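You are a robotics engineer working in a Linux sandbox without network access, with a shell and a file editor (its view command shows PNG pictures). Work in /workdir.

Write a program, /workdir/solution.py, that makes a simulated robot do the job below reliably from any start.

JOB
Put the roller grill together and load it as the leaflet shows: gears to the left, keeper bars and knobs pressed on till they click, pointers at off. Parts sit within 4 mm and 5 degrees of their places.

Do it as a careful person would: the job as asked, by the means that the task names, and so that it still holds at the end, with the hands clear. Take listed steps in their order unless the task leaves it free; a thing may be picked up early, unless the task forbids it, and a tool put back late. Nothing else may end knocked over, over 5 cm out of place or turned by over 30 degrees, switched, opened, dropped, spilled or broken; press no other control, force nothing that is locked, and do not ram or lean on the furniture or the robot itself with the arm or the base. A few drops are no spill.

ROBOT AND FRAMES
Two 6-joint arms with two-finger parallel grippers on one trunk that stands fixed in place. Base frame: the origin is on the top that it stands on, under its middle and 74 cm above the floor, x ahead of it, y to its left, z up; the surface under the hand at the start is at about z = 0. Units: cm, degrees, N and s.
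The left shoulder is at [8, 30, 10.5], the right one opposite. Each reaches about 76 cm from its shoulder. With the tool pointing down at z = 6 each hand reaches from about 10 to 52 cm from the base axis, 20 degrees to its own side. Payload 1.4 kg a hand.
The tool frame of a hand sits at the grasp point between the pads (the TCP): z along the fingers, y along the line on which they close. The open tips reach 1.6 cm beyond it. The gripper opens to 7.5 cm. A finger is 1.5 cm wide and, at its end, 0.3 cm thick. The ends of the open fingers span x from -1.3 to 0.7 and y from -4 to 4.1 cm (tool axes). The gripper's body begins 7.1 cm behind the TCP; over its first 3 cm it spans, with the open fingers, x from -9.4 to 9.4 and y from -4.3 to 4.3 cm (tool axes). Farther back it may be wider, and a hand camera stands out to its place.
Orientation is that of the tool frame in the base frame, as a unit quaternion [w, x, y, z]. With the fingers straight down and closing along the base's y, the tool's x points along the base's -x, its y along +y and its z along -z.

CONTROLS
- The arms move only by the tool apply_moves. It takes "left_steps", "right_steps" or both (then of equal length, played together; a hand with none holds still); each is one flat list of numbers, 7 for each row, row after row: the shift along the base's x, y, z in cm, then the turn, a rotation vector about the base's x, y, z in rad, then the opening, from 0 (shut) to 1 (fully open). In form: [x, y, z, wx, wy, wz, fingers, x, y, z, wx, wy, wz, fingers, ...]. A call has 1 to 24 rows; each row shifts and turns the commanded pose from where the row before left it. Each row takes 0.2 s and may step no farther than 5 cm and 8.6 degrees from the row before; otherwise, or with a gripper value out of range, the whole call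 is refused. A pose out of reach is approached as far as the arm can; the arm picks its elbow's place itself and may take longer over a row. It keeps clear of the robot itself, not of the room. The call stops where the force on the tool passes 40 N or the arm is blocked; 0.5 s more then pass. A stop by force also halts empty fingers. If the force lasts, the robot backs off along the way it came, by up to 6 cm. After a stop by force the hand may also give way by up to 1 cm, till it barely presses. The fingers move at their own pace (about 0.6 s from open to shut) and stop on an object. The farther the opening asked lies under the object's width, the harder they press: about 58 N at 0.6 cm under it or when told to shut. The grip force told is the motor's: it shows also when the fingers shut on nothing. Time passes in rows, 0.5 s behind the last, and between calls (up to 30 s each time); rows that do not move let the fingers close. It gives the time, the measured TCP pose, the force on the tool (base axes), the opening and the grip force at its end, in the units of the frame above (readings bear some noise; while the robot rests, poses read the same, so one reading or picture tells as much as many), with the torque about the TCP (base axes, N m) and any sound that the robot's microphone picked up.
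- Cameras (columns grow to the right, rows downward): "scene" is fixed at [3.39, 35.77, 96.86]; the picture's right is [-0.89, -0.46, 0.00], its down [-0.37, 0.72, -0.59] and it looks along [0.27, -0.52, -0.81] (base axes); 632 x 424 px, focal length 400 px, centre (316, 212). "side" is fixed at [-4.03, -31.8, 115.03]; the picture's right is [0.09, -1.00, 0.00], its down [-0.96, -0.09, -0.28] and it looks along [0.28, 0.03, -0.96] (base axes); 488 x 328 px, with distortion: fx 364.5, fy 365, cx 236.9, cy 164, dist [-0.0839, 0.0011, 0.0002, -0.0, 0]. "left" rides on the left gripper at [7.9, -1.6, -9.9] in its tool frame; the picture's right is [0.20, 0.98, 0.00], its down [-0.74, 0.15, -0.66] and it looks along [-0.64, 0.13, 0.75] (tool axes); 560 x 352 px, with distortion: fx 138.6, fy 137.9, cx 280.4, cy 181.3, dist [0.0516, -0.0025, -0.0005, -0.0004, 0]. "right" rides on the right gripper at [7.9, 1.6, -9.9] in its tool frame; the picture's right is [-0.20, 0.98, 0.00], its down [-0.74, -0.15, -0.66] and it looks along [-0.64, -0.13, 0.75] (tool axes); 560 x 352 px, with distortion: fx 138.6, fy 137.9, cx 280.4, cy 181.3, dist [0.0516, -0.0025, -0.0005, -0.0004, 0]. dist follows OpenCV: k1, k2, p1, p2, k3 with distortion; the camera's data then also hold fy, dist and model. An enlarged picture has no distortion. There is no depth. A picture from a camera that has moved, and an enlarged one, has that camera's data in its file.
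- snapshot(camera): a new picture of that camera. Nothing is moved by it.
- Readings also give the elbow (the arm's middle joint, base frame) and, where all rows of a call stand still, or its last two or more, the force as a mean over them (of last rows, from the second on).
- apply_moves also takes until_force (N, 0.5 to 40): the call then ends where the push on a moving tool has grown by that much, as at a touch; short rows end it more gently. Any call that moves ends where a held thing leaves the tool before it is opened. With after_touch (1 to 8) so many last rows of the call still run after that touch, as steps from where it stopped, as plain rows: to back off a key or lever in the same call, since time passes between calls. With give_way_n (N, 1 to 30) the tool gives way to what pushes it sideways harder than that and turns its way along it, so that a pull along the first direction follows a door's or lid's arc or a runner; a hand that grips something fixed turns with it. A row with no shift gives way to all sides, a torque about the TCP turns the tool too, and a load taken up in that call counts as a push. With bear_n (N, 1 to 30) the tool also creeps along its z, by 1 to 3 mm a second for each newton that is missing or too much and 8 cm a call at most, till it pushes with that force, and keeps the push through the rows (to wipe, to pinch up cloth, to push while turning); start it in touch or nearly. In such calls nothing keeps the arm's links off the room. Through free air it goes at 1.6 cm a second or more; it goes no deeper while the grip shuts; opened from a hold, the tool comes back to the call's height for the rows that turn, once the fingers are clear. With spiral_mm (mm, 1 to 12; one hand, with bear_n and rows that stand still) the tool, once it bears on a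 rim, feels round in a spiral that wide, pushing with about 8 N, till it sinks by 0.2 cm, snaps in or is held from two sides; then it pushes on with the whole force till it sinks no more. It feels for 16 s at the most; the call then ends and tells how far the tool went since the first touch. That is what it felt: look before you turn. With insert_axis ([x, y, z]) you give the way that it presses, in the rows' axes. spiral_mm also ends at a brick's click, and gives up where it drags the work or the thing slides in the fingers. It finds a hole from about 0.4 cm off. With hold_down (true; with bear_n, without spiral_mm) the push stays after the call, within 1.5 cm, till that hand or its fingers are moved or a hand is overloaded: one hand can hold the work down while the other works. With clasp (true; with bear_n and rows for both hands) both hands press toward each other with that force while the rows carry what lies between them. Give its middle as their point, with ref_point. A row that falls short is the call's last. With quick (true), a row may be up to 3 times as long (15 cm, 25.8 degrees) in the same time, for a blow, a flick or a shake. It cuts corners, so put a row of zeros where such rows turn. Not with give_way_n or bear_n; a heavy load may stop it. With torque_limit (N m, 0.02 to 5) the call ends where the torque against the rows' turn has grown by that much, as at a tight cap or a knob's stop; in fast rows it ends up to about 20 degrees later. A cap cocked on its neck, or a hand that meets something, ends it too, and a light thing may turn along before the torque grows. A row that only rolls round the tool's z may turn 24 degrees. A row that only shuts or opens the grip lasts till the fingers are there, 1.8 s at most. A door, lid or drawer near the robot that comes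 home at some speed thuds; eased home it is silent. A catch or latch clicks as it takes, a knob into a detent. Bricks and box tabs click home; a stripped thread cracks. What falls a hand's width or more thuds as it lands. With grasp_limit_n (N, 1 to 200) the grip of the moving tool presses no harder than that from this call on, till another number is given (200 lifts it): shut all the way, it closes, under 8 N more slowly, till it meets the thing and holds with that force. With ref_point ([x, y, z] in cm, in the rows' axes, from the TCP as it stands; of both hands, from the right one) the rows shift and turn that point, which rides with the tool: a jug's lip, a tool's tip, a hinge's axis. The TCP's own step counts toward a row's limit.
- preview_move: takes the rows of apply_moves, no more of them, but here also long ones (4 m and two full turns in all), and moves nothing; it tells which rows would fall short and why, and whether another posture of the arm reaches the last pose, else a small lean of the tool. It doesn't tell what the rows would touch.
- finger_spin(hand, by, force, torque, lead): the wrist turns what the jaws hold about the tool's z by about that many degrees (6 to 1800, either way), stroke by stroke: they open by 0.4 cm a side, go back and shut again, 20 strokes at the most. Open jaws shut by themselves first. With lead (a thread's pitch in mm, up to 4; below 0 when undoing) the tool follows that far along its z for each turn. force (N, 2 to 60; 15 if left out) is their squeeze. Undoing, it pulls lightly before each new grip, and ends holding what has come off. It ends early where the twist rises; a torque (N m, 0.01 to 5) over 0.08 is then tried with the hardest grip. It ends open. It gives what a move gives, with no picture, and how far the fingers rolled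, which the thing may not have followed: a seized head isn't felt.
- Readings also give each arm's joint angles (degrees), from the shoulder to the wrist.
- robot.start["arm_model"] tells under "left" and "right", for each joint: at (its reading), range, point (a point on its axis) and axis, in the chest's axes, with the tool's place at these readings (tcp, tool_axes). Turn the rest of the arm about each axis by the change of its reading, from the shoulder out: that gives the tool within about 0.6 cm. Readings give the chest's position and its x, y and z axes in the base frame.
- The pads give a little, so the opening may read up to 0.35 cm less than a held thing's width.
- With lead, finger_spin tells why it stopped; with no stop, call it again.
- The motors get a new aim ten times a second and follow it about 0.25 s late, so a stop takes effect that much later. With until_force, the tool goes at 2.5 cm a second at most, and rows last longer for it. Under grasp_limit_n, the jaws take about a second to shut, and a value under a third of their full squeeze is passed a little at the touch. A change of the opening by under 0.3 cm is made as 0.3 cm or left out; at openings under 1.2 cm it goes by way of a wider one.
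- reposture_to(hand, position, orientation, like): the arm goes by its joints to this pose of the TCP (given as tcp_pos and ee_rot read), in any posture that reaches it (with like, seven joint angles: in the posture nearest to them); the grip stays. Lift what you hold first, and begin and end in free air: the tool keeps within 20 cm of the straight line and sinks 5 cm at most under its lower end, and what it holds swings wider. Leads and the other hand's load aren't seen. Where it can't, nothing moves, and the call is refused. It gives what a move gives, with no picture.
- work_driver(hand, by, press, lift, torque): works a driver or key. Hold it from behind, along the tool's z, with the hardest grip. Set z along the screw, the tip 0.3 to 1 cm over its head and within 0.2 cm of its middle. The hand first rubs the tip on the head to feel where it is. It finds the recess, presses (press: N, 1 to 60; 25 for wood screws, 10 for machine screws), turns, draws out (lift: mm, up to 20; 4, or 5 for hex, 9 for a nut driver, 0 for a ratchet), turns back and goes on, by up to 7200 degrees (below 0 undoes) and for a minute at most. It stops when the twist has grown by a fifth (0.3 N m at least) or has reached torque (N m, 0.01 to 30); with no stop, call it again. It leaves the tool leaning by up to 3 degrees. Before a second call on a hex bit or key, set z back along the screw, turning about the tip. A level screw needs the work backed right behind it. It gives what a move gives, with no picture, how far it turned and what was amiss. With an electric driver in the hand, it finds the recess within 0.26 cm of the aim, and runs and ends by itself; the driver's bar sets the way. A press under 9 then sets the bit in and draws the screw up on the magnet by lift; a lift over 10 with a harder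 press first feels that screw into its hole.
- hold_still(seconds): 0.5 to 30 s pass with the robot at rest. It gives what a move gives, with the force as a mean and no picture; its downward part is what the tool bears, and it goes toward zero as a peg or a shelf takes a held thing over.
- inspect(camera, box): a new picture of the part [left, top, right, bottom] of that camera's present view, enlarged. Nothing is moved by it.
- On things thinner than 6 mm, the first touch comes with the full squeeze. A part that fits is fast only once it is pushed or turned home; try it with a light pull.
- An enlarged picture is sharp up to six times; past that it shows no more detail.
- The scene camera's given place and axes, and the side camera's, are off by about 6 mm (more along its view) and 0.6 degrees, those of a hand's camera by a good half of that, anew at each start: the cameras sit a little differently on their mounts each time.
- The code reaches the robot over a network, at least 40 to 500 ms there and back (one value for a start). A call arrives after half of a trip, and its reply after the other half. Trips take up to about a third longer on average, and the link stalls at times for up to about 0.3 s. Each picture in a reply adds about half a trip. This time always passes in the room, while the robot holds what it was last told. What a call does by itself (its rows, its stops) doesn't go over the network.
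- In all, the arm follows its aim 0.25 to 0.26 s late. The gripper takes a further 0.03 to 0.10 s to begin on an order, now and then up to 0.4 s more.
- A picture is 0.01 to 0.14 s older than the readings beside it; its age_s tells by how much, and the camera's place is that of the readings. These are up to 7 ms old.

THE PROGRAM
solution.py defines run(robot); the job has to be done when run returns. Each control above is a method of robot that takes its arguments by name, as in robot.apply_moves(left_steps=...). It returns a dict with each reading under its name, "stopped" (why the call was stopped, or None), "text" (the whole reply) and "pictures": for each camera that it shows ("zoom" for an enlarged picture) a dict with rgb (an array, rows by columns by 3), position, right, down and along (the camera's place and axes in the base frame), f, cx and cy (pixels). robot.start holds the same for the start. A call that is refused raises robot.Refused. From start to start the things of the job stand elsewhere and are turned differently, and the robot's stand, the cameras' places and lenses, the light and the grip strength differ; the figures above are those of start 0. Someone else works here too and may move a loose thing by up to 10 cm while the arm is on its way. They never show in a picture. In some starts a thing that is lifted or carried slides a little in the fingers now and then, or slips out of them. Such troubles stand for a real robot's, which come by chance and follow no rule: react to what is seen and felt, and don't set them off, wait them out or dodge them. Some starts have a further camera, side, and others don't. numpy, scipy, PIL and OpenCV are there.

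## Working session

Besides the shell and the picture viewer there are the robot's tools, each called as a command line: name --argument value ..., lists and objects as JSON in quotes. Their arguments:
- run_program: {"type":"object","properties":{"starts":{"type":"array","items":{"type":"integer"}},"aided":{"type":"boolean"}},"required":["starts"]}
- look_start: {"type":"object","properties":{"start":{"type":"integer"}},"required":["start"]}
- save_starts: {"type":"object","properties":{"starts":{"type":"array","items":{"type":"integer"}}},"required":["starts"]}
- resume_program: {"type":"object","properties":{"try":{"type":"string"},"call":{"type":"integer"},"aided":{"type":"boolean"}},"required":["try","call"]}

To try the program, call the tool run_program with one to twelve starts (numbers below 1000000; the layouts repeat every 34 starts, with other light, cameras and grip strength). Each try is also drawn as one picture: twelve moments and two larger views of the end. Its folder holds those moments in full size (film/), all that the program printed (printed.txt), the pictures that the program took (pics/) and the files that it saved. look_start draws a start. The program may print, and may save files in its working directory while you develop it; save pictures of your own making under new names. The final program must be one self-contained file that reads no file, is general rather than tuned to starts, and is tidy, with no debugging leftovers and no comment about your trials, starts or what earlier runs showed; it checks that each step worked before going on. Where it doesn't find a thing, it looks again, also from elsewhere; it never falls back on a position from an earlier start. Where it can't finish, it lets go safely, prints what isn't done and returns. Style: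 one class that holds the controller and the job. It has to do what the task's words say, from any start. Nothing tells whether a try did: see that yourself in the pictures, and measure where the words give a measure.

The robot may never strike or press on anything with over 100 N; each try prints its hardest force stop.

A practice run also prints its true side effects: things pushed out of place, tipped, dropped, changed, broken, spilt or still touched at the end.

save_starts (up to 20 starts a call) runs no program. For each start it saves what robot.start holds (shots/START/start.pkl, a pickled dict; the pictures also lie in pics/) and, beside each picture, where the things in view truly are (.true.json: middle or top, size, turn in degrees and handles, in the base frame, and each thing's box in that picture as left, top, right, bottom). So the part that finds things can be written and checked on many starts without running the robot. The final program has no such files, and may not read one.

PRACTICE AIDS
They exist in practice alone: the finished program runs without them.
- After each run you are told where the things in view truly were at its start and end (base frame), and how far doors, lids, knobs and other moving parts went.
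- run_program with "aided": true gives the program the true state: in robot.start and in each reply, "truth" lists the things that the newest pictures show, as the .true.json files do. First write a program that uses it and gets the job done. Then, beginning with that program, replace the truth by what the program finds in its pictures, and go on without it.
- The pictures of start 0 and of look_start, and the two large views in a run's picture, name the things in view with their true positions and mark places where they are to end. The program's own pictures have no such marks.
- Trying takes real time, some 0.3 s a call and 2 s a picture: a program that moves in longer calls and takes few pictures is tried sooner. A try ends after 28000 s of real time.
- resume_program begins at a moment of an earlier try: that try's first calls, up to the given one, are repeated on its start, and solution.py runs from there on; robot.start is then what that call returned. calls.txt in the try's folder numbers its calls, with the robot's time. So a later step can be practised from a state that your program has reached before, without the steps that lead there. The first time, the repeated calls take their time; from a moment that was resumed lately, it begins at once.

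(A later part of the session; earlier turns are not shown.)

```bash
cd /workdir && for s in 26 27 28 29 30 31 32 33; do echo "== $s"; grep -h "SETBACK\|STOP\|INJECT\|GIVEUP\|astray v\|NOTALL\|pop" runs/038_start$s/log.txt | cut -c1-170 | head -48; done
```

```text
== 26
[318] INJECT roller [43.26 17.39 14.7 0.9 3.7 -93.8] in grill frame [-25.85 3.39 14.87]
[322] SETBACK in mount : the roller slipped out of the fingers @ mount present hover travel travel drive send
[329] SETBACK in bring : the roller slipped out of the fingers @ 
[475] INJECT keeper bar [33.25 -49.15 4.8 -0.3 -1.8 -89.8] in grill frame [40.23 -8.33 4.71]
[479] SETBACK in mount : the keeper bar slipped out of the fingers @ mount present hover travel travel drive send
[485] SETBACK in bring : the keeper bar slipped out of the fingers @ 
[506] STOP stopped in row 8 (right hand): the held thing left the tool; the commanded pose is now the measured one
[508] SETBACK in mount : the keeper bar slipped out of the fingers @ mount present hover travel travel drive drive send
[513] SETBACK in bring : the keeper bar slipped out of the fingers @ 
[570] INJECT knob [50.25 15.37 8.86 -0.9 2.5 -128.4] in grill frame [-23.9 10.56 8.98]
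[574] SETBACK in mount : the knob slipped out of the fingers @ mount present hover travel travel drive send
[581] SETBACK in bring : the knob slipped out of the fingers @ 
[749] INJECT bratwurst [53.34 -45.03 5.94 0.5 1 178.6] in grill frame [36.44 12.06 5.91]
[753] SETBACK in mount : the bratwurst slipped out of the fingers @ mount present hover travel travel drive send
[758] SETBACK in bring : the bratwurst slipped out of the fingers @ 
[858] STOP stopped in row 7 (right hand): the held thing left the tool; the commanded pose is now the measured one
[860] SETBACK in mount : the bratwurst slipped out of the fingers @ mount present hover travel travel drive drive send
[865] SETBACK in bring : the bratwurst slipped out of the fingers @ 
[887] STOP stopped in row 7 (right hand): the held thing left the tool; the commanded pose is now the measured one
[889] SETBACK in bring : the bratwurst slipped out of the fingers @ fetch lift drive drive send
[912] STOP stopped in row 7 (right hand): the held thing left the tool; the commanded pose is now the measured one
[914] SETBACK in bring : the bratwurst slipped out of the fingers @ fetch lift drive drive send
== 27
[119] INJECT drip pan [42.47 -28.51 20.92 20.5 -18.1 -87] in grill frame [23.7 0.43 20.92]
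[123] SETBACK in mount : the drip pan slipped out of the fingers @ mount present hover travel travel drive send
[127] SETBACK in bring : the drip pan slipped out of the fingers @ 
[369] INJECT roller [22.91 14.02 8.82 -1.6 1.4 89.5] in grill frame [-20.57 -14.62 8.86]
[373] SETBACK in bring : the roller slipped out of the fingers @ fetch lay_down hover travel travel drive send
[419] SETBACK in bring : the roller isn't where it was seen @ fetch approach sight_loose sight_loose
[510] SETBACK in mount : the keeper bar didn't click @ mount press
[554] INJECT keeper bar [28.99 -47.88 4.71 -0.6 -1.9 -84] in grill frame [41.83 -14.79 4.87]
[558] SETBACK in mount : the keeper bar slipped out of the fingers @ mount present hover travel travel drive send
[563] SETBACK in bring : the keeper bar slipped out of the fingers @ 
[676] INJECT knob [51.83 31.66 6.53 -5.6 4 136.4] in grill frame [-34.76 15.99 6.67]
[680] SETBACK in mount : the knob slipped out of the fingers @ mount present hover travel travel drive send
[688] SETBACK in bring : the knob slipped out of the fingers @ 
[737] astray v155 [52 32 0] [53.74 26.83 1.11 6.2 -15.4 -49]0.72
[746] SETBACK in bring : the knob isn't where it was seen @ fetch approach sight_loose sight_loose
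[795] astray v168 [54 27 0]
[795] SETBACK in bring : it can't be found @ fetch approach plan plan
[857] astray v179 [54 27 0]
[857] SETBACK in bring : it can't be found @ fetch approach plan plan
[908] astray v190 [54 27 0]
[908] SETBACK in bring : it can't be found @ fetch approach plan plan
[965] astray v201 [54 27 0]
[965] SETBACK in bring : it can't be found @ fetch approach plan plan
[1017] astray v212 [54 27 0]
[1017] SETBACK in bring : it can't be found @ fetch approach plan plan
[1073] astray v223 [54 27 0]
[1073] GIVEUP knob it can't be found
[1168] INJECT bratwurst [45.69 -16.5 16.43 -0.4 -2.7 -114.7] in grill frame [11.8 4.98 16.4]
[1172] SETBACK in mount : the bratwurst slipped out of the fingers @ mount present hover travel travel drive send
[1176] SETBACK in bring : the bratwurst slipped out of the fingers @ 
[1223] astray v256 [46 -16 0] [62.05 -52.08 1.39 -0.2 1.7 11.8]0.86
[1267] SETBACK in bring : it can't be found @ fetch approach plan plan
[1309] SETBACK in bring : the bratwurst isn't where it was seen @ fetch approach sight_loose sight_loose
[1354] astray v287 [53 -19 0]
[1354] SETBACK in bring : it can't be found @ fetch approach plan plan
[1397] astray v298 [53 -19 0] [45.56 -8.65 9.98 -1.8 1.6 95.5]0.82
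[1403] SETBACK in bring : the bratwurst isn't where it was seen @ fetch grasp sight_loose sight_loose
[1447] astray v311 [46 -9 0] [38.12 -9.14 9.97 -3.7 3.4 95.5]0.80
[1455] SETBACK in bring : the bratwurst isn't where it was seen @ fetch approach sight_loose sight_loose
[1501] astray v323 [38 -9 0] [41.69 -8.68 9.68 -1.2 1.1 95]0.80
[1505] SETBACK in bring : the bratwurst isn't where it was seen @ fetch approach sight_loose sight_loose
[1550] astray v335 [42 -9 0]
[1550] SETBACK in bring : it can't be found @ fetch approach plan plan
[1591] astray v346 [42 -9 0]
[1591] GIVEUP bratwurst it can't be found
== 28
[110] INJECT drip pan [38.58 -15.92 17.76 -3.4 -13.6 -93.6] in grill frame [22.79 -1.17 17.76]
[114] SETBACK in mount : the drip pan slipped out of the fingers @ mount present hover travel travel drive send
[121] SETBACK in bring : the drip pan slipped out of the fingers @ 
[268] INJECT roller [46.5 37.06 9.15 -0.8 5.6 -84.8] in grill frame [-29.8 8 9.1]
[272] SETBACK in mount : the roller slipped out of the fingers @ mount present hover travel travel drive send
[277] SETBACK in bring : the roller slipped out of the fingers @ 
[677] INJECT knob [59.2 34.78 8.43 -1.8 1.7 -164.1] in grill frame [-27.52 20.68 8.5]
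[681] SETBACK in mount : the knob slipped out of the fingers @ mount present hover travel travel drive send
[685] SETBACK in bring : the knob slipped out of the fingers @ 
[850] INJECT bratwurst [55.32 -20.18 15.79 18.1 12.1 -173.5] in grill frame [27.22 15.41 15.72]
[854] SETBACK in mount : the bratwurst slipped out of the fingers @ mount present hover travel travel drive send
[863] SETBACK in bring : the bratwurst slipped out of the fingers @ 
== 29
[100] INJECT drip pan [29.41 -33.18 6.02 0.6 -1.9 -87.4] in grill frame [-1.37 25.04 6.02]
[104] SETBACK in bring : the drip pan slipped out of the fingers @ fetch lay_down hover travel travel drive send
[122] SETBACK in bring : the drip pan isn't where it was seen @ fetch approach sight_loose sight_loose
[419] INJECT keeper bar [36.9 -34.97 11.73 -1.6 -2.8 119] in grill frame [-8.75 26.39 11.67]
[423] SETBACK in mount : the keeper bar slipped out of the fingers @ mount present hover travel travel drive send
[427] SETBACK in bring : the keeper bar slipped out of the fingers @ 
[464] STOP stopped in row 5 (right hand): the force on the tool passed its limit at 40 N (the readings are from after the stop); the commande
[467] SETBACK in mount : the keeper bar didn't click @ mount press
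[495] TEXT heard: pop
[532] TEXT heard: pop
[558] INJECT knob [47.97 19.09 14.31 4.1 5.2 -134.5] in grill frame [-16.21 -28.39 14.15]
[562] SETBACK in mount : the knob slipped out of the fingers @ mount present hover travel travel drive send
[571] SETBACK in bring : the knob slipped out of the fingers @ 
[625] astray v129 [47 19 0] [61.58 25.09 0.94 0 0 -20.1]0.80
[703] SETBACK in bring : it can't be found @ fetch approach plan plan
[755] astray v159 [12 12 0]
[755] SETBACK in bring : it can't be found @ fetch approach plan plan
[809] astray v170 [12 12 0]
[809] SETBACK in bring : it can't be found @ fetch approach plan plan
[862] astray v181 [12 12 0]
[862] SETBACK in bring : it can't be found @ fetch approach plan plan
[917] astray v192 [12 12 0]
[917] SETBACK in bring : it can't be found @ fetch approach plan plan
[975] astray v203 [12 12 0]
[975] SETBACK in bring : it can't be found @ fetch approach plan plan
[1028] astray v214 [12 12 0]
[1028] SETBACK in bring : it can't be found @ fetch approach plan plan
[1082] astray v225 [12 12 0]
[1082] GIVEUP knob it can't be found
[1129] INJECT bratwurst [51.84 -34.1 11.17 1.6 -0.9 -174] in grill frame [-24.06 24.38 11.42]
[1133] SETBACK in mount : the bratwurst slipped out of the fingers @ mount present hover travel travel drive send
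[1137] SETBACK in bring : the bratwurst slipped out of the fingers @ 
== 30
[110] INJECT drip pan [29.51 -45.68 11.08 -14.6 -6.5 80.9] in grill frame [29.88 -4.56 11.08]
[114] SETBACK in mount : the drip pan slipped out of the fingers @ mount present hover travel travel drive send
[120] SETBACK in bring : the drip pan slipped out of the fingers @ 
[167] astray v37 [29 -46 0] [28.6 -45.52 1.27 -3.6 -2.4 -100.6]0.80
[535] INJECT keeper bar [32.02 -60.5 6.83 2 1.3 145.7] in grill frame [44.81 -2.14 6.94]
[539] SETBACK in mount : the keeper bar slipped out of the fingers @ mount present hover travel travel drive send
[544] SETBACK in bring : the keeper bar slipped out of the fingers @ 
[594] TEXT heard: pop
[623] INJECT knob [32.04 6.43 14.22 0.7 -2.2 56.4] in grill frame [-22.28 -1.47 14.31]
[627] SETBACK in bring : the knob slipped out of the fingers @ fetch lay_down hover travel travel drive send
== 31
[104] INJECT drip pan [25.25 -7.31 4.87 -0.8 -0.4 85.3] in grill frame [28.07 -11.05 4.87]
[108] SETBACK in bring : the drip pan slipped out of the fingers @ fetch lay_down hover travel travel drive send
[228] NOTALLOWED
[272] NOTALLOWED
[320] NOTALLOWED
[395] SETBACK in mount : the roller hangs up @ mount present line_up guide
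[419] SETBACK in mount : the roller hangs up @ mount present line_up guide
[441] SETBACK in mount : the roller hangs up @ mount present line_up guide
[449] SETBACK in bring : the roller hangs up @ mount mount present line_up guide
[474] SETBACK in bring : the roller isn't where it was seen @ fetch approach sight_loose sight_loose
[621] NOTALLOWED
[622] NOTALLOWED
[623] NOTALLOWED
[624] NOTALLOWED
[625] NOTALLOWED
[626] NOTALLOWED
[628] NOTALLOWED
[629] NOTALLOWED
[630] NOTALLOWED
[631] NOTALLOWED
[632] NOTALLOWED
[633] NOTALLOWED
[635] NOTALLOWED
[636] NOTALLOWED
[637] NOTALLOWED
[638] NOTALLOWED
[639] NOTALLOWED
[640] NOTALLOWED
[642] NOTALLOWED
[643] NOTALLOWED
[644] NOTALLOWED
[645] NOTALLOWED
[646] NOTALLOWED
[647] NOTALLOWED
[649] NOTALLOWED
[650] NOTALLOWED
[651] NOTALLOWED
[652] NOTALLOWED
[653] NOTALLOWED
[654] NOTALLOWED
[656] NOTALLOWED
[657] NOTALLOWED
[658] NOTALLOWED
[659] NOTALLOWED
[660] NOTALLOWED
[661] NOTALLOWED
[663] NOTALLOWED
[664] NOTALLOWED
== 32
[92] SETBACK in bring : the drip pan isn't where it was seen @ fetch grasp sight_loose sight_loose
[114] INJECT drip pan [35.31 -46.92 16.62 -0 -18.2 -91] in grill frame [26.61 -5.32 16.62]
[118] SETBACK in mount : the drip pan slipped out of the fingers @ mount present hover travel travel drive send
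[122] SETBACK in bring : the drip pan slipped out of the fingers @ 
[167] astray v39 [35 -47 0] [34.99 -48.02 2.52 7.9 -5.8 -92.4]0.80
[366] INJECT roller [43.14 2.62 20.49 15.4 0.3 -77.7] in grill frame [-22.24 7.49 20.11]
[370] SETBACK in mount : the roller slipped out of the fingers @ mount present hover travel travel drive send
[374] SETBACK in bring : the roller slipped out of the fingers @ 
[424] astray v97 [43 3 0] [43.63 12.1 3.02 0.3 0.3 -81.4]0.80 [39.05 4.91 3.36 6.7 -10.1 66.9]0.73
[560] INJECT keeper bar [29.33 -66.95 5.38 -1.8 -1.2 -102.3] in grill frame [45.96 -12.93 5.35]
[564] SETBACK in mount : the keeper bar slipped out of the fingers @ mount present hover travel travel drive send
[570] SETBACK in bring : the keeper bar slipped out of the fingers @ 
[702] INJECT knob [28.66 -0.49 14.02 -1.2 -3.6 98.3] in grill frame [-20.21 -7.27 13.93]
[706] SETBACK in bring : the knob slipped out of the fingers @ fetch lay_down hover travel travel drive send
[786] INJECT bratwurst [46.11 -40.66 15.45 6.5 -11.3 -143.3] in grill frame [21.25 6.27 15.26]
[790] SETBACK in mount : the bratwurst slipped out of the fingers @ mount present hover travel travel drive send
[794] SETBACK in bring : the bratwurst slipped out of the fingers @ 
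== 33
[98] INJECT drip pan [26.62 -37.9 3.6 -2.7 -3.4 -80] in grill frame [30.17 -8.23 3.6]
[102] SETBACK in bring : the drip pan slipped out of the fingers @ fetch lay_down hover travel travel drive send
[383] SETBACK in bring : the roller isn't where it was seen @ fetch approach sight_loose sight_loose
[530] INJECT knob [56.87 33.44 4.49 -6.9 2.9 -160.5] in grill frame [-41.04 23.02 4.66]
[534] SETBACK in mount : the knob slipped out of the fingers @ mount present hover travel travel drive send
[542] SETBACK in bring : the knob slipped out of the fingers @ 
[792] INJECT bratwurst [52.59 -51.47 5.41 -2.3 -11.6 -163.5] in grill frame [43.9 17.47 5.72]
[796] SETBACK in mount : the bratwurst slipped out of the fingers @ mount present hover travel travel drive send
[802] SETBACK in bring : the bratwurst slipped out of the fingers @ 
```

```bash
cd /workdir && cat src/f_see.py src/g_plan.py
```

```text
    # ------------------------------------------------------------ looking

    def look_from_above(self, arm, points, reach):
        """Takes the hand camera to a steep view of these points past the fingers, unlike its earlier ones."""
        self.park(self.other(arm))
        count = 6000
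        slants = self.random.normal(0, 0.45, (count, 3)) * (1, 1, 0)
        ranges = reach * self.random.uniform(0.8, 1.3, count)
        asides = self.random.normal(0, (0.22, 0.18, 0), (count, 3))
        sights = pose(points.mean(0), slants) @ spins(Z, self.random.uniform(-np.pi, np.pi, count)) @ pose(ranges[:, None] * Z, np.pi * X)
        tools = sights @ pose(vectors=asides + 0.2 * Y) @ pose(-arm.mount[:3, 3])
        angles, spare = angles_for(arm, tools)
        local = carry(inverse(tools @ arm.mount), points)
        beyond = np.abs(local[..., :2] / np.maximum(local[..., 2:], 1) + (0, 0.55)) - (1.55, 0.58)
        costs = 4 * length(slants) ** 2 + 3 * np.abs(np.log(ranges / reach)) + length(asides * (2, 3, 0)) ** 2
        costs += 30 * np.clip(beyond.max(-1), 0, 0.4).mean(-1) + 0.3 * length(angles - arm.angles)
        costs += sum(3 * np.exp(-length((angles - past) * (2, 2, 2, 1.5, 1.5, 1)) ** 2) for past in arm.views[-8:])
        goals = angles[[index for index in np.argsort(costs) if spare[index] > 4 * DEGREE][:200]]
        self.travel(arm, goals[self.clearance(arm, goals, arm.opening, arm.load)[1].min(1) > 4][:3])
        arm.views.append(arm.angles)

    def look_near(self, points, reach):
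        """Takes the camera of the nearer free arm to a view of these points, and gives that arm."""
        for arm in sorted(self.arms, key=lambda arm: length(arm.points[0] - points.mean(0))):
            if not arm.load and self.attempt(self.look_from_above, arm, points, reach):
                return arm
        raise self.trouble

    def picture(self, arm, points):
        """A view from the hand camera that is enlarged to show these points."""
        eye, lens = arm.hand @ arm.mount, self.robot.start["pictures"][arm.name]
        local = carry(inverse(eye), points)
        flat = np.clip(local[:, :2] / np.maximum(local[:, 2:], 0.1), -2, 2)
        pixels = (lens["cx"], lens["cy"]) + lens["f"] * flat * (1 + lens["dist"][0] * length(flat)[:, None] ** 2)
        size = np.array(lens["rgb"].shape[1::-1])
        low, high = np.clip([pixels.min(0) - 6, pixels.max(0) + 6], 0, size)
        half = np.maximum((high - low) / 2, size / 10)
        middle = np.clip((low + high) / 2, half, size - half)
        reply = self.robot.inspect(camera=arm.name, box=np.r_[middle - half, middle + half].round().astype(int).tolist())
        view = make_view(reply["pictures"]["zoom"], eye)
        view.screens = [(make_shape(gripper_solids(arm.width), 20), arm.hand, 0.25)]
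        return view

    def best_fit(self, view, shape, guess, doubt, screens, tries, enough=0.75, least=0.0):
        """The best of several fits, which begin at the guess and at likely poses around it, as long as the score gives hope."""
        best = fit(view, shape, guess, doubt, screens)
        for count in range(1, tries):
            if best.score > enough or best.score < max(least, 0.6 * count / tries):
                break
            start = guess @ untwist(self.random.multivariate_normal(np.zeros(6), doubt))
            best = best_of([best, fit(view, shape, guess, doubt, screens, start)])
        return best

    def screens(self, *ignored):
        """All known things but these, as what may hide something else."""
        return [(thing.kind.shape, thing.pose, 0.15) for thing in self.things if not any(thing is other for other in ignored)]

    def grill_shape(self):
        return joined(GRILL.shape, [(thing.kind.shape, thing.seat) for thing in self.seated(*PARTS[1:])])

    def move_grill(self, place):
        self.grill.pose = place
        for thing in self.seated(*PARTS):
            thing.pose = place @ thing.seat

    # ------------------------------------------------------------ calibrating the arms on the grill

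    def calibrate(self):
        """Learns how each arm differs from its model, from views of its fingers and of the grill.

        For each arm the state holds the joints' offsets, the camera's offset on its mount and the foot's shift;
        then come the grill's x, y and heading. The last view checks that both arms agree on where the grill is.
        """
        self.state, self.state_doubt, self.things = np.zeros(33), np.diag(np.r_[ARM_ERRORS, ARM_ERRORS, 0, 0, 0]) ** 2, []
        for arm, wanted in zip(self.arms * 2, (5, 6, 1)):
            good = 0
            for count in range(2 * wanted + 2):
                if good < wanted and self.attempt(self.look_from_above, arm, self.grill_bounds(0 if self.things else 10), 35 if self.things else 40):
                    if count < 2 < wanted:
                        self.learn_from_fingers(arm)
                    good += self.learn_from_grill(arm, self.picture(arm, self.grill_bounds(6 if good else 28)), wanted > 1)
            require(2 * good >= wanted, f"the {arm.name} camera can't make out the grill")

    def grill_bounds(self, margin):
        return bounds(GRILL, self.grill.pose, margin)

    def own_state(self, arm, states):
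        return states[..., 15:30] if arm is self.arms[1] else states[..., :15]

    def learn_from_fingers(self, arm):
        view = self.picture(arm, carry(arm.hand, FINGERS.shape.corners))
        view.screens = [(make_shape([(box((-9, 0.8), (-8, 8), (-9, -4.6)), DARK)], 20), arm.hand, 0)]
        self.learn(view, FINGERS.shape, [], lambda states: inverse(arm.given_mount @ untwist(self.own_state(arm, states)[..., 6:12])),
                   (self.state, self.state_doubt), spread(0.02, 0.001), 0.5)

    def learn_from_grill(self, arm, view, anywhere=True):
        """Fits the grill where it was, or else anywhere that its red box shows; false if neither works."""
        def grill_poses(states):
            return pose(states[..., 30:] * (1, 1, 0), states[..., 30:] * (0, 0, 1))

        def predict(states):
            own = self.own_state(arm, states)
            hands = pose(own[..., 12:] - arm.shift) @ tool_at(arm, arm.readings + own[..., :6])
            return inverse(hands @ arm.given_mount @ untwist(own[..., 6:12])) @ grill_poses(states)

        beliefs = [(self.state, self.state_doubt)] if self.things else []
        beliefs += [(np.r_[self.state[:30], place[:2, 3], heading(place)], block_diag(self.state_doubt[:30, :30], np.diag([2, 2, 0.08]) ** 2))
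                    for place in spot_grill(view) if anywhere]
        for belief in beliefs:
            screens = [(pan.kind.shape, view.eye @ predict(belief[0]) @ pan.seat, 0.15) for pan in self.seated(PAN)]
            if self.learn(view, self.grill_shape(), screens, predict, belief, spread_from(inverse(predict(belief[0])), ARM_DOUBT), 0.68):
                self.things = self.things or [self.grill]
                self.move_grill(grill_poses(self.state))
                return True
        return False

    def learn(self, view, shape, screens, predict, belief, noise, enough):
        """A Kalman update from a fit of a shape, whose pose before the camera follows from the state by predict."""
        def slopes(state):
            return twist(inverse(predict(state)) @ predict(state + 1e-5 * np.eye(len(state)))).T / 1e-5

        prior, doubt = belief
        expected = slopes(prior) @ doubt @ slopes(prior).T + noise
        found = self.best_fit(view, shape, view.eye @ predict(prior), 3 * expected, screens, 40, enough + 0.05)
        seen, state = inverse(view.eye) @ found.pose, prior
        surprise = twist(inverse(predict(prior)) @ seen)
        if found.score < enough or found.share < 0.4 or surprise @ np.linalg.solve(expected + found.doubt, surprise) > 60:
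            return False
        for _ in range(3):
            slope = slopes(state)
            gain = doubt @ slope.T @ np.linalg.inv(slope @ doubt @ slope.T + found.doubt + noise)
            state = prior + gain @ (twist(inverse(predict(state)) @ seen) + slope @ (state - prior))
        self.state, self.state_doubt = state, doubt - gain @ slope @ doubt
        for arm in self.arms:
            own = self.own_state(arm, state)
            arm.offsets, arm.mount, arm.shift = own[:6], arm.given_mount @ untwist(own[6:12]), own[12:]
        self.note({**self.reply, "text": ""})
        return True

    # ------------------------------------------------------------ finding things

    def find_grill(self):
        """Looks where the grill stands now."""
        self.state_doubt[30:, 30:] += np.diag([0.3, 0.3, 0.015]) ** 2
        for count in range(6):
            arm = self.look_near(self.grill_bounds(4), 32 + 2 * count)
            view = self.picture(arm, self.grill_bounds(8 + 4 * count))
            if self.learn_from_grill(arm, view):
                self.grill_known = True
                return
        raise Setback("the grill can't be made out")

    def find_leaflet(self):
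        """Finds the leaflet that stands behind the grill, so that the arms can keep off it; the table lies evenly about it."""
        foot, lean = pose((52, self.grill.pose[1, 3] + 4, 0), -np.pi / 2 * Z), spins(X, -30 * DEGREE)
        doubt = spread_from(inverse(lean), np.diag([6, 4, 0.2, 0.006, 0.006, 0.05]) ** 2)
        for _ in range(8):
            arm = self.look_near(carry(foot @ lean, LEAFLET.shape.corners * (1.2, 1, 1)), 38)
            view = self.picture(arm, carry(foot @ lean, LEAFLET.shape.corners * (1.7, 1, 1.25)))
            found = self.best_fit(view, LEAFLET.shape, foot @ lean, doubt, self.screens(), 80, 0.84)
            if found.score > 0.76 and found.share > 0.5:
                self.things.append(make_thing(LEAFLET, found.pose))
                self.table = block((-6, 74), found.pose[1, 3] + (-50, 50), (-50, 50))
                self.unseen = [block((0, 75), (-200, 200), (0, 4))]
                return
        raise Setback("the leaflet can't be made out, so the arms can't keep off it")

    def missing(self, kind):
        return len(kind.seats) - len(self.loose(kind)) - len(self.seated(kind))

    def spots(self, scatter):
        """Spots from which to survey the table: beside the grill, and then before and behind it."""
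        spots = [(22, -38, 0), (52, -38, 0), (52, 32, 0), (22, 32, 0), (22, 0, 0), (52, 0, 0)]
        return spots + self.grill.pose[1, 3] * Y + self.random.uniform(-scatter, scatter, (6, 3)) * (1, 1, 0)

    def search(self, spots, kinds, least):
        """Surveys these spots till all parts are known; at the first so many of them it seeks these kinds anyway."""
        for count, spot in enumerate(spots):
            if count < least or any(map(self.missing, PARTS)):
                self.attempt(self.survey, spot, kinds if count < least else [])

    def view_around(self, spot, reach):
        """A view of the surroundings of a spot, in which the grill and the leaflet may hide things."""
        region = spot + box(*[np.linspace(-reach / 2, reach / 2, 3)] * 2, [0])
        view = self.picture(self.look_near(region, reach), spot + 1.15 * (region - spot))
        view.screens += self.screens(*self.loose(*PARTS, *STANDS))
        return view

    def survey(self, spot, kinds):
        """Looks around a spot on the table: checks the loose things that are known, and seeks missing ones and those of these kinds."""
        view, finds = self.view_around(spot, 38), []
        for thing in self.loose(*PARTS):
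            found = self.fit_again(view, thing.kind, thing.pose[None], 0.5, 0.25)
            if found.share > 0.75 and found.score < 0.6:
                self.lose(thing)
            finds.append((thing.kind, found))
        for kind in PARTS:
            if self.missing(kind) or any(kind is other for other in kinds):
                guesses = propose(view, kind, spot + (kind.height + kind.raised / 2) * Z, 26)[:6 + 4 * self.missing(kind)]
                finds += [(kind, self.fit_lying(view, kind, guess, 0.35, 0.2 + kind.raised / 2)) for guess in guesses]
        self.sort_in(PARTS, finds, 0.62)
        view.screens += [(thing.kind.shape, thing.pose, 0.2) for thing in self.loose(*PARTS)]
        finds = []
        for stand, (kind, racks) in zip(STANDS, RACKS):
            for thing, rack in itertools.product(self.loose(kind), racks):
                guess = pose(thing.pose[:3, 3] * (1, 1, 0), heading(thing.pose) * Z) @ pose(rack + stand.height * Z)
                finds.append((stand, self.fit_lying(view, stand, guess, 0.4, 0.25)))
        self.sort_in(STANDS, finds, 0.4)

    def seek_astray(self, kind):
        """Seeks a thing near where it was lost, in views from three sides, as it may lie askew on something else or in the grill."""
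        views, hints = [self.view_around(self.focus + self.random.uniform((-4, -4, 2), 4), 36) for _ in range(3)], []
        for (number, view), level in itertools.product(enumerate(views), (kind.height + 0.5, kind.height + 2.5, 6, 9, 11.2)):
            for guess in propose(view, kind, self.focus + level * Z, 18)[:4]:
                found = self.fit_lying(view, kind, guess, 0.6, 1.2, lean=0.25)
                if found.share > 0.5 and not any(overlap(make_thing(kind, found.pose), other) for other in self.loose(*PARTS)):
                    hints.append((found, views[number:] + views[:number]))
        hints.sort(key=lambda hint: -hint[0].score)
        self.sort_in([kind], [(kind, self.cross_check(*hint)) for hint in hints[:30]], 0.5)

    def cross_check(self, found, views):
        """Follows a fit from the first view through the others, which settles its depth, and then scores it in all of them."""
        checks = []
        for before, view in itertools.pairwise(views * 2):
            slack = 4 if len(checks) < len(views) - 1 else 1
            doubt = spread(0.1, 0.015 * slack, 0.1, 0.02) + spread_from(inverse(found.pose) @ before.eye, spread(0.2, 0.006, 0.3 * slack))
            checks.append(self.best_fit(view, found.shape, found.pose, doubt, (), 2 * slack - 1, 0.78, 0.4))
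            found = checks[-1] if checks[-1].share > 0.3 else found
        scores, shares = np.transpose([(check.score, check.share + 1e-6) for check in checks[-len(views):]])
        return Record(pose=found.pose, score=np.average(scores, weights=shares), share=shares.mean())

    def fit_lying(self, view, kind, guess, shift, rise, screens=(), lean=0.0):
        """Fits a thing that lies about as guessed. If it may lean, it may also have fallen over."""
        doubt = spread(shift, lean or kind.lean, rise, shift / length(kind.shape.corners).max())
        doubt += spread_from(inverse(guess) @ view.eye, VIEW_DOUBT)
        if not lean:
            return self.best_fit(view, kind.shape, guess, doubt, screens, 5, kind.sure, 0.45)
        return best_of(self.best_fit(view, shape, guess, doubt, screens, 8, 0.8, 0.4) for shape in [kind.shape, *kind.fallen])

    def fit_again(self, view, kind, guesses, shift, rise, screens=()):
        """The best fit of a known thing from these guesses; if that is poor, it may lie askew."""
        found = best_of(self.fit_lying(view, kind, guess, shift, rise, screens) for guess in guesses)
        if found.score > kind.sure or found.share < 0.3:
            return found
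        askew = self.fit_lying(view, kind, found.pose, shift, 2 * rise, screens, 0.1)
        return askew if askew.score > found.score + 0.04 else found

    def lose(self, thing):
        """Gives up a thing that doesn't show where it was seen, but keeps its place in mind."""
        self.forget(thing)
        self.ghosts.append(thing)

    def sort_in(self, kinds, finds, least):
        """Of the known loose things and the finds that show by at least this share, keeps the best seen that go together.

        A find counts for less where a closer look has not shown such a thing.
        """
        things = [make_thing(kind, levelled(kind, found.pose), found.score - 0.1 * (1 - found.share)) for kind, found in finds if found.share > least]
        for thing, ghost in itertools.product(things, self.ghosts):
            thing.score -= 0.04 * (thing.kind is ghost.kind and overlap(thing, ghost))
        things = self.loose(*kinds) + [thing for thing in things if thing.score > thing.kind.sure]
        for thing in things:
            self.forget(thing)
        for thing in sorted(things, key=lambda thing: thing.kind.sure - thing.score):
            if self.missing(thing.kind) and not any(overlap(thing, other) for other in self.loose(*kinds)):
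                self.things.append(thing)

    # ------------------------------------------------------------ looking closely

    def sight_loose(self, arm, thing, first):
        """Measures a thing that lies under the hand; at the first look also which way round it lies, and its neighbours."""
        kind = thing.kind
        view = self.picture(arm, bounds(kind, thing.pose, 4 if first else 2))
        neighbours = [other for other in self.loose(*PARTS) if other is not thing
                      and distance(carry(inverse(other.pose), arm.hand[:3, 3] * (1, 1, 0)), other.kind.blocks) < 8]
        for item in [*neighbours, thing] if first else [thing]:
            guesses = item.pose @ (item.kind.turns if first and item is thing else np.eye(4)[None])
            shift, rise = (0.5, 0.4 + item.kind.raised / 2) if first else (0.15, 0.1)
            found = self.fit_again(view, item.kind, guesses, shift, rise, self.screens(item))
            seen = found.score > 0.62 and found.share > 0.3
            if seen:
                item.pose = levelled(item.kind, found.pose)
        if not seen:
            self.lose(thing)
        require(seen, f"the {kind.name} isn't where it was seen")

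    def sight_load(self, arm, view, scales=(0.3, 1, 3)):
        """Measures how the held thing lies in the fingers. It can slide and swivel there, but a big change has to show clearly."""
        thing, best = arm.load, None
        shape = thing.kind.shape if thing.kind.toned else toneless(thing.kind.shape)
        guess = untwist(twist(thing.grip @ inverse(thing.ideal)) * (1, 0, 1, 0, 1, 0)) @ thing.ideal
        twirl = spread(0, 0, 0, 0.1 * (thing.kind is KNOB and shows_pointer(thing.pose, view.eye)))
        for scale in scales:
            doubt = spread_from(inverse(guess), GRIP_DOUBT * np.square((scale, 1, scale, 1, scale, 1))) + twirl
            found = self.best_fit(view, shape, arm.hand @ guess, doubt, self.screens(thing), 8 if scale >= 1 else 2)
            if best is None or (found.score > max(best.score + 0.05, 0.55) and found.share > 0.2):
                best = found
            if best.score > (0.6 if scale >= 1 else 0.8):
                break
        require(best.score > 0.48 or best.share < 0.3, f"the {thing.kind.name} doesn't lie in the fingers as it should")
        if best.score > 0.52 and best.share > 0.2:
            thing.pose, thing.grip = best.pose, inverse(arm.hand) @ best.pose

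    def sight_grill(self, view, first):
        """Measures where the grill stands for this posture of the arm; after the first look, little can have changed."""
        guess, doubt = self.grill.pose, spread(0.15, 0.004)
        if first:
            guess = pose(guess[:3, 3] * (1, 1, 0), heading(guess) * Z)
            doubt = spread(0.4, 0, 0, 0.02) + spread_from(inverse(guess) @ view.eye, VIEW_DOUBT)
        found = self.best_fit(view, self.grill_shape(), guess, doubt, self.screens(self.grill, *self.seated(*PARTS[1:])), 8)
        require(found.score > (0.52 if self.grill_known else 0.64), "the grill isn't where it was seen")
        self.grill_known = True
        if found.score > (0.52 if first else 0.6):
            self.move_grill(found.pose)

    def sight_seat(self, arm, seat, first=False):
        """Measures the held thing and the grill in one picture, and gives the thing's offset from its seat."""
        thing, region = arm.load, carry(self.grill.pose, seat[:3, 3] + box((-9, 9), (-9, 9), [0]))
        view = self.picture(arm, np.vstack([bounds(thing.kind, thing.pose, 0), region, *[self.grill_bounds(0)] * first]))
        self.sight_load(arm, self.picture(arm, bounds(KNOB, thing.pose, 0.5)) if thing.kind is KNOB else view)
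        self.sight_grill(view, first)
        return offset(thing.kind, thing.pose, self.grill.pose @ seat)

    def sight_placed(self, arm, thing, seat):
        """Measures a thing that was let go at its seat."""
        kind, corners = thing.kind, thing.kind.shape.corners
        view = self.picture(arm, carry(self.grill.pose @ seat, corners + 7 * np.sign(corners)))
        self.sight_grill(view, True)
        goal = self.grill.pose @ seat
        if kind is KNOB:
            view = self.picture(arm, bounds(kind, goal, 1))
        found = self.best_fit(view, kind.shape, goal, spread(0.25, 0.02, 0.2, 0.3 / length(corners).max()), self.screens(thing), 8)
        require(found.score > 0.58 and found.share > 0.25, f"the {kind.name} doesn't show in its place")
        thing.pose = found.pose
    # ------------------------------------------------------------ choosing arm and grasp

    def reach_costs(self, arm, tools, rise, upright):
        """What it costs to bring the hand down to these poses from so high above, and the joint angles on the way."""
        angles, spare = angles_for(arm, np.stack([backed_off(tools, share * rise, upright) for share in (0, 0.5, 1)], axis=-3))
        spare = spare.min(-1) / DEGREE
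        costs = 3 * np.exp(-np.maximum(spare, 0) / 5) + 10 * np.maximum(2 - spare, 0)
        costs += (np.arccos(np.clip(-tools[..., 2, 2], -1, 1)) / 0.8) ** 2 + (tools[..., 2, 1] / 0.35) ** 2
        return np.where(spare > 0, costs, np.inf), angles

    def stations(self, arm, thing, place, grasps, rise, gap):
        """For each grasp, the cost and the tool pose of the best way to get at the thing in this place."""
        kind, floor = thing.kind, min(place[2, 3] - thing.kind.height, 0.65)
        tools = place @ alike(kind)[:, None] @ grasps
        tips = carry(tools, box((-0.8, 0.7), np.array([-0.5, 0.5]) * (kind.width + gap + 0.5), [1.45]))
        lack = np.clip(floor - tips[..., 2].min(-1), 0, 0.35)
        tools = backed_off(tools, lack[..., None])
        costs, angles = self.reach_costs(arm, tools, rise, upright=place is not thing.pose)
        costs += 6 * lack + sum(3 * np.exp(-length((tools - past)[..., :3, :] * (2, 2, 2, 0.25)).sum(-1) ** 2) for past in self.tried)
        possible = np.isfinite(costs)
        gaps = self.clearance(arm, angles[possible], kind.width + gap, ignored=thing, floor=floor, planned=True)[1]
        fingers, body = gaps[..., :FINGER_BEADS].min((1, 2)), gaps[..., FINGER_BEADS:].min((1, 2))
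        costs[possible] += 3 * np.maximum(1 - fingers / 0.35, 0) ** 2 + 120 * np.maximum(-0.08 - fingers, 0)
        costs[possible] += 4 * np.maximum(1 - body / 1.8, 0) ** 2 + 60 * np.maximum(-body, 0)
        best = costs.argmin(0), np.arange(len(grasps))
        return costs[best], tools[best]

    def seat_stations(self, arm, thing, seat, grasps):
        kind = thing.kind
        return self.stations(arm, thing, self.grill.pose @ pose(kind.drop * Z) @ seat, grasps, kind.stops[0][2] + 0.7, kind.play)

    def in_grill(self, thing):
        return distance(carry(inverse(self.grill.pose), thing.pose[:3, 3]), [around(GRILL.blocks)]) < 1

    def plan(self, things, seat):
        """The cheapest way to get one of these things to the seat, if need be by laying it down on the way."""
        require(things, "it can't be found")
        kind, plans = things[0].kind, []
        ends = np.array([self.seat_stations(arm, things[0], seat, kind.grasps)[0] + kind.barred for arm in self.arms])
        for thing in things:
            rise = max(LIFT, self.in_grill(thing) * (WALL_TOP + 2 - thing.pose[2, 3]))
            starts, tools = map(np.array, zip(*[self.stations(arm, thing, thing.pose, kind.grasps, rise, kind.gap) for arm in self.arms]))
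            plans.append(Record(thing=thing, rise=rise, starts=starts + kind.costs, tools=tools, totals=starts + kind.costs + ends, spot=None))
        best = min(plans, key=lambda plan: plan.totals.min())
        easiest = min(plans, key=lambda plan: plan.starts.min())
        if best.totals.min() > min(easiest.starts.min() + (ends + kind.costs).min() + RELAY_COST, HOPELESS):
            best = min([best, *self.relays(easiest, ends + kind.costs)], key=lambda plan: plan.totals.min())
        require(best.totals.min() < HOPELESS, f"no hand can get the {kind.name} to its place")
        number, index = np.unravel_index(best.totals.argmin(), best.totals.shape)
        best.arm, best.grasp = self.arms[number], inverse(best.thing.pose) @ best.tools[number, index]
        return best

    def relays(self, plan, ends):
        """Plans that lay the thing on a free spot of the table, from where another grasp can take it on."""
        thing, kind = plan.thing, plan.thing.kind
        for spot, cost in self.free_spots(thing, [(plan.starts, kind.grasps), (ends, kind.grasps)]):
            there = np.array([self.stations(arm, thing, spot, kind.grasps, LIFT, kind.gap)[0] for arm in self.arms])
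            totals = plan.starts + there + (there + ends).min() + cost + RELAY_COST - 2
            yield Record(**{**vars(plan), "totals": totals, "spot": spot})

    def free_spots(self, thing, needs):
        """Some free places for a thing on the table, each with a cost for its tightness.

        They suit all the needs, each of which gives the costs of some grasps for both arms, and these grasps.
        """
        kind, shifts = thing.kind, range(-6, 7, 2)
        middles = np.vstack([box(range(8, 52, 3), range(-54, 55, 4), [0]) + self.table[1] * Y, box(shifts, shifts, [0]) + thing.pose[:3, 3] * (1, 1, 0)])
        spots = (pose(middles + kind.height * Z)[:, None] @ spins(Z, heading(thing.pose) + np.radians(range(0, 360, 20)))).reshape(-1, 4, 4)
        points = carry(spots, kind.balls[:, :3])
        gaps = np.minimum(distance(points, ROOM + FEET), -3 - distance(points, [self.table]))
        for other in self.things + [ghost for ghost in self.ghosts if self.missing(ghost.kind)]:
            if other is not thing:
                gaps = np.minimum(gaps, distance(carry(inverse(other.pose), points), [around(other.kind.blocks)]))
        gaps = (gaps - kind.balls[:, 3]).min(1)
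        spots, tightness = spots[gaps > 1], 6 / gaps[gaps > 1]
        totals = tightness
        for costs, grasps in needs:
            options = [self.reach_costs(arm, spots @ grasps[index], LIFT, True)[0] + own[index]
                       for arm, own in zip(self.arms, costs) for index in np.argsort(own)[:16]]
            totals = totals + np.min(options, axis=0)
        order = np.argsort(totals)[:np.sum(totals < HOPELESS)]
        chosen = order[[rank for rank in np.unique(np.geomspace(1, 600, 26).astype(int)) - 1 if rank < len(order)]]
        return list(zip(spots[chosen], tightness[chosen]))
```

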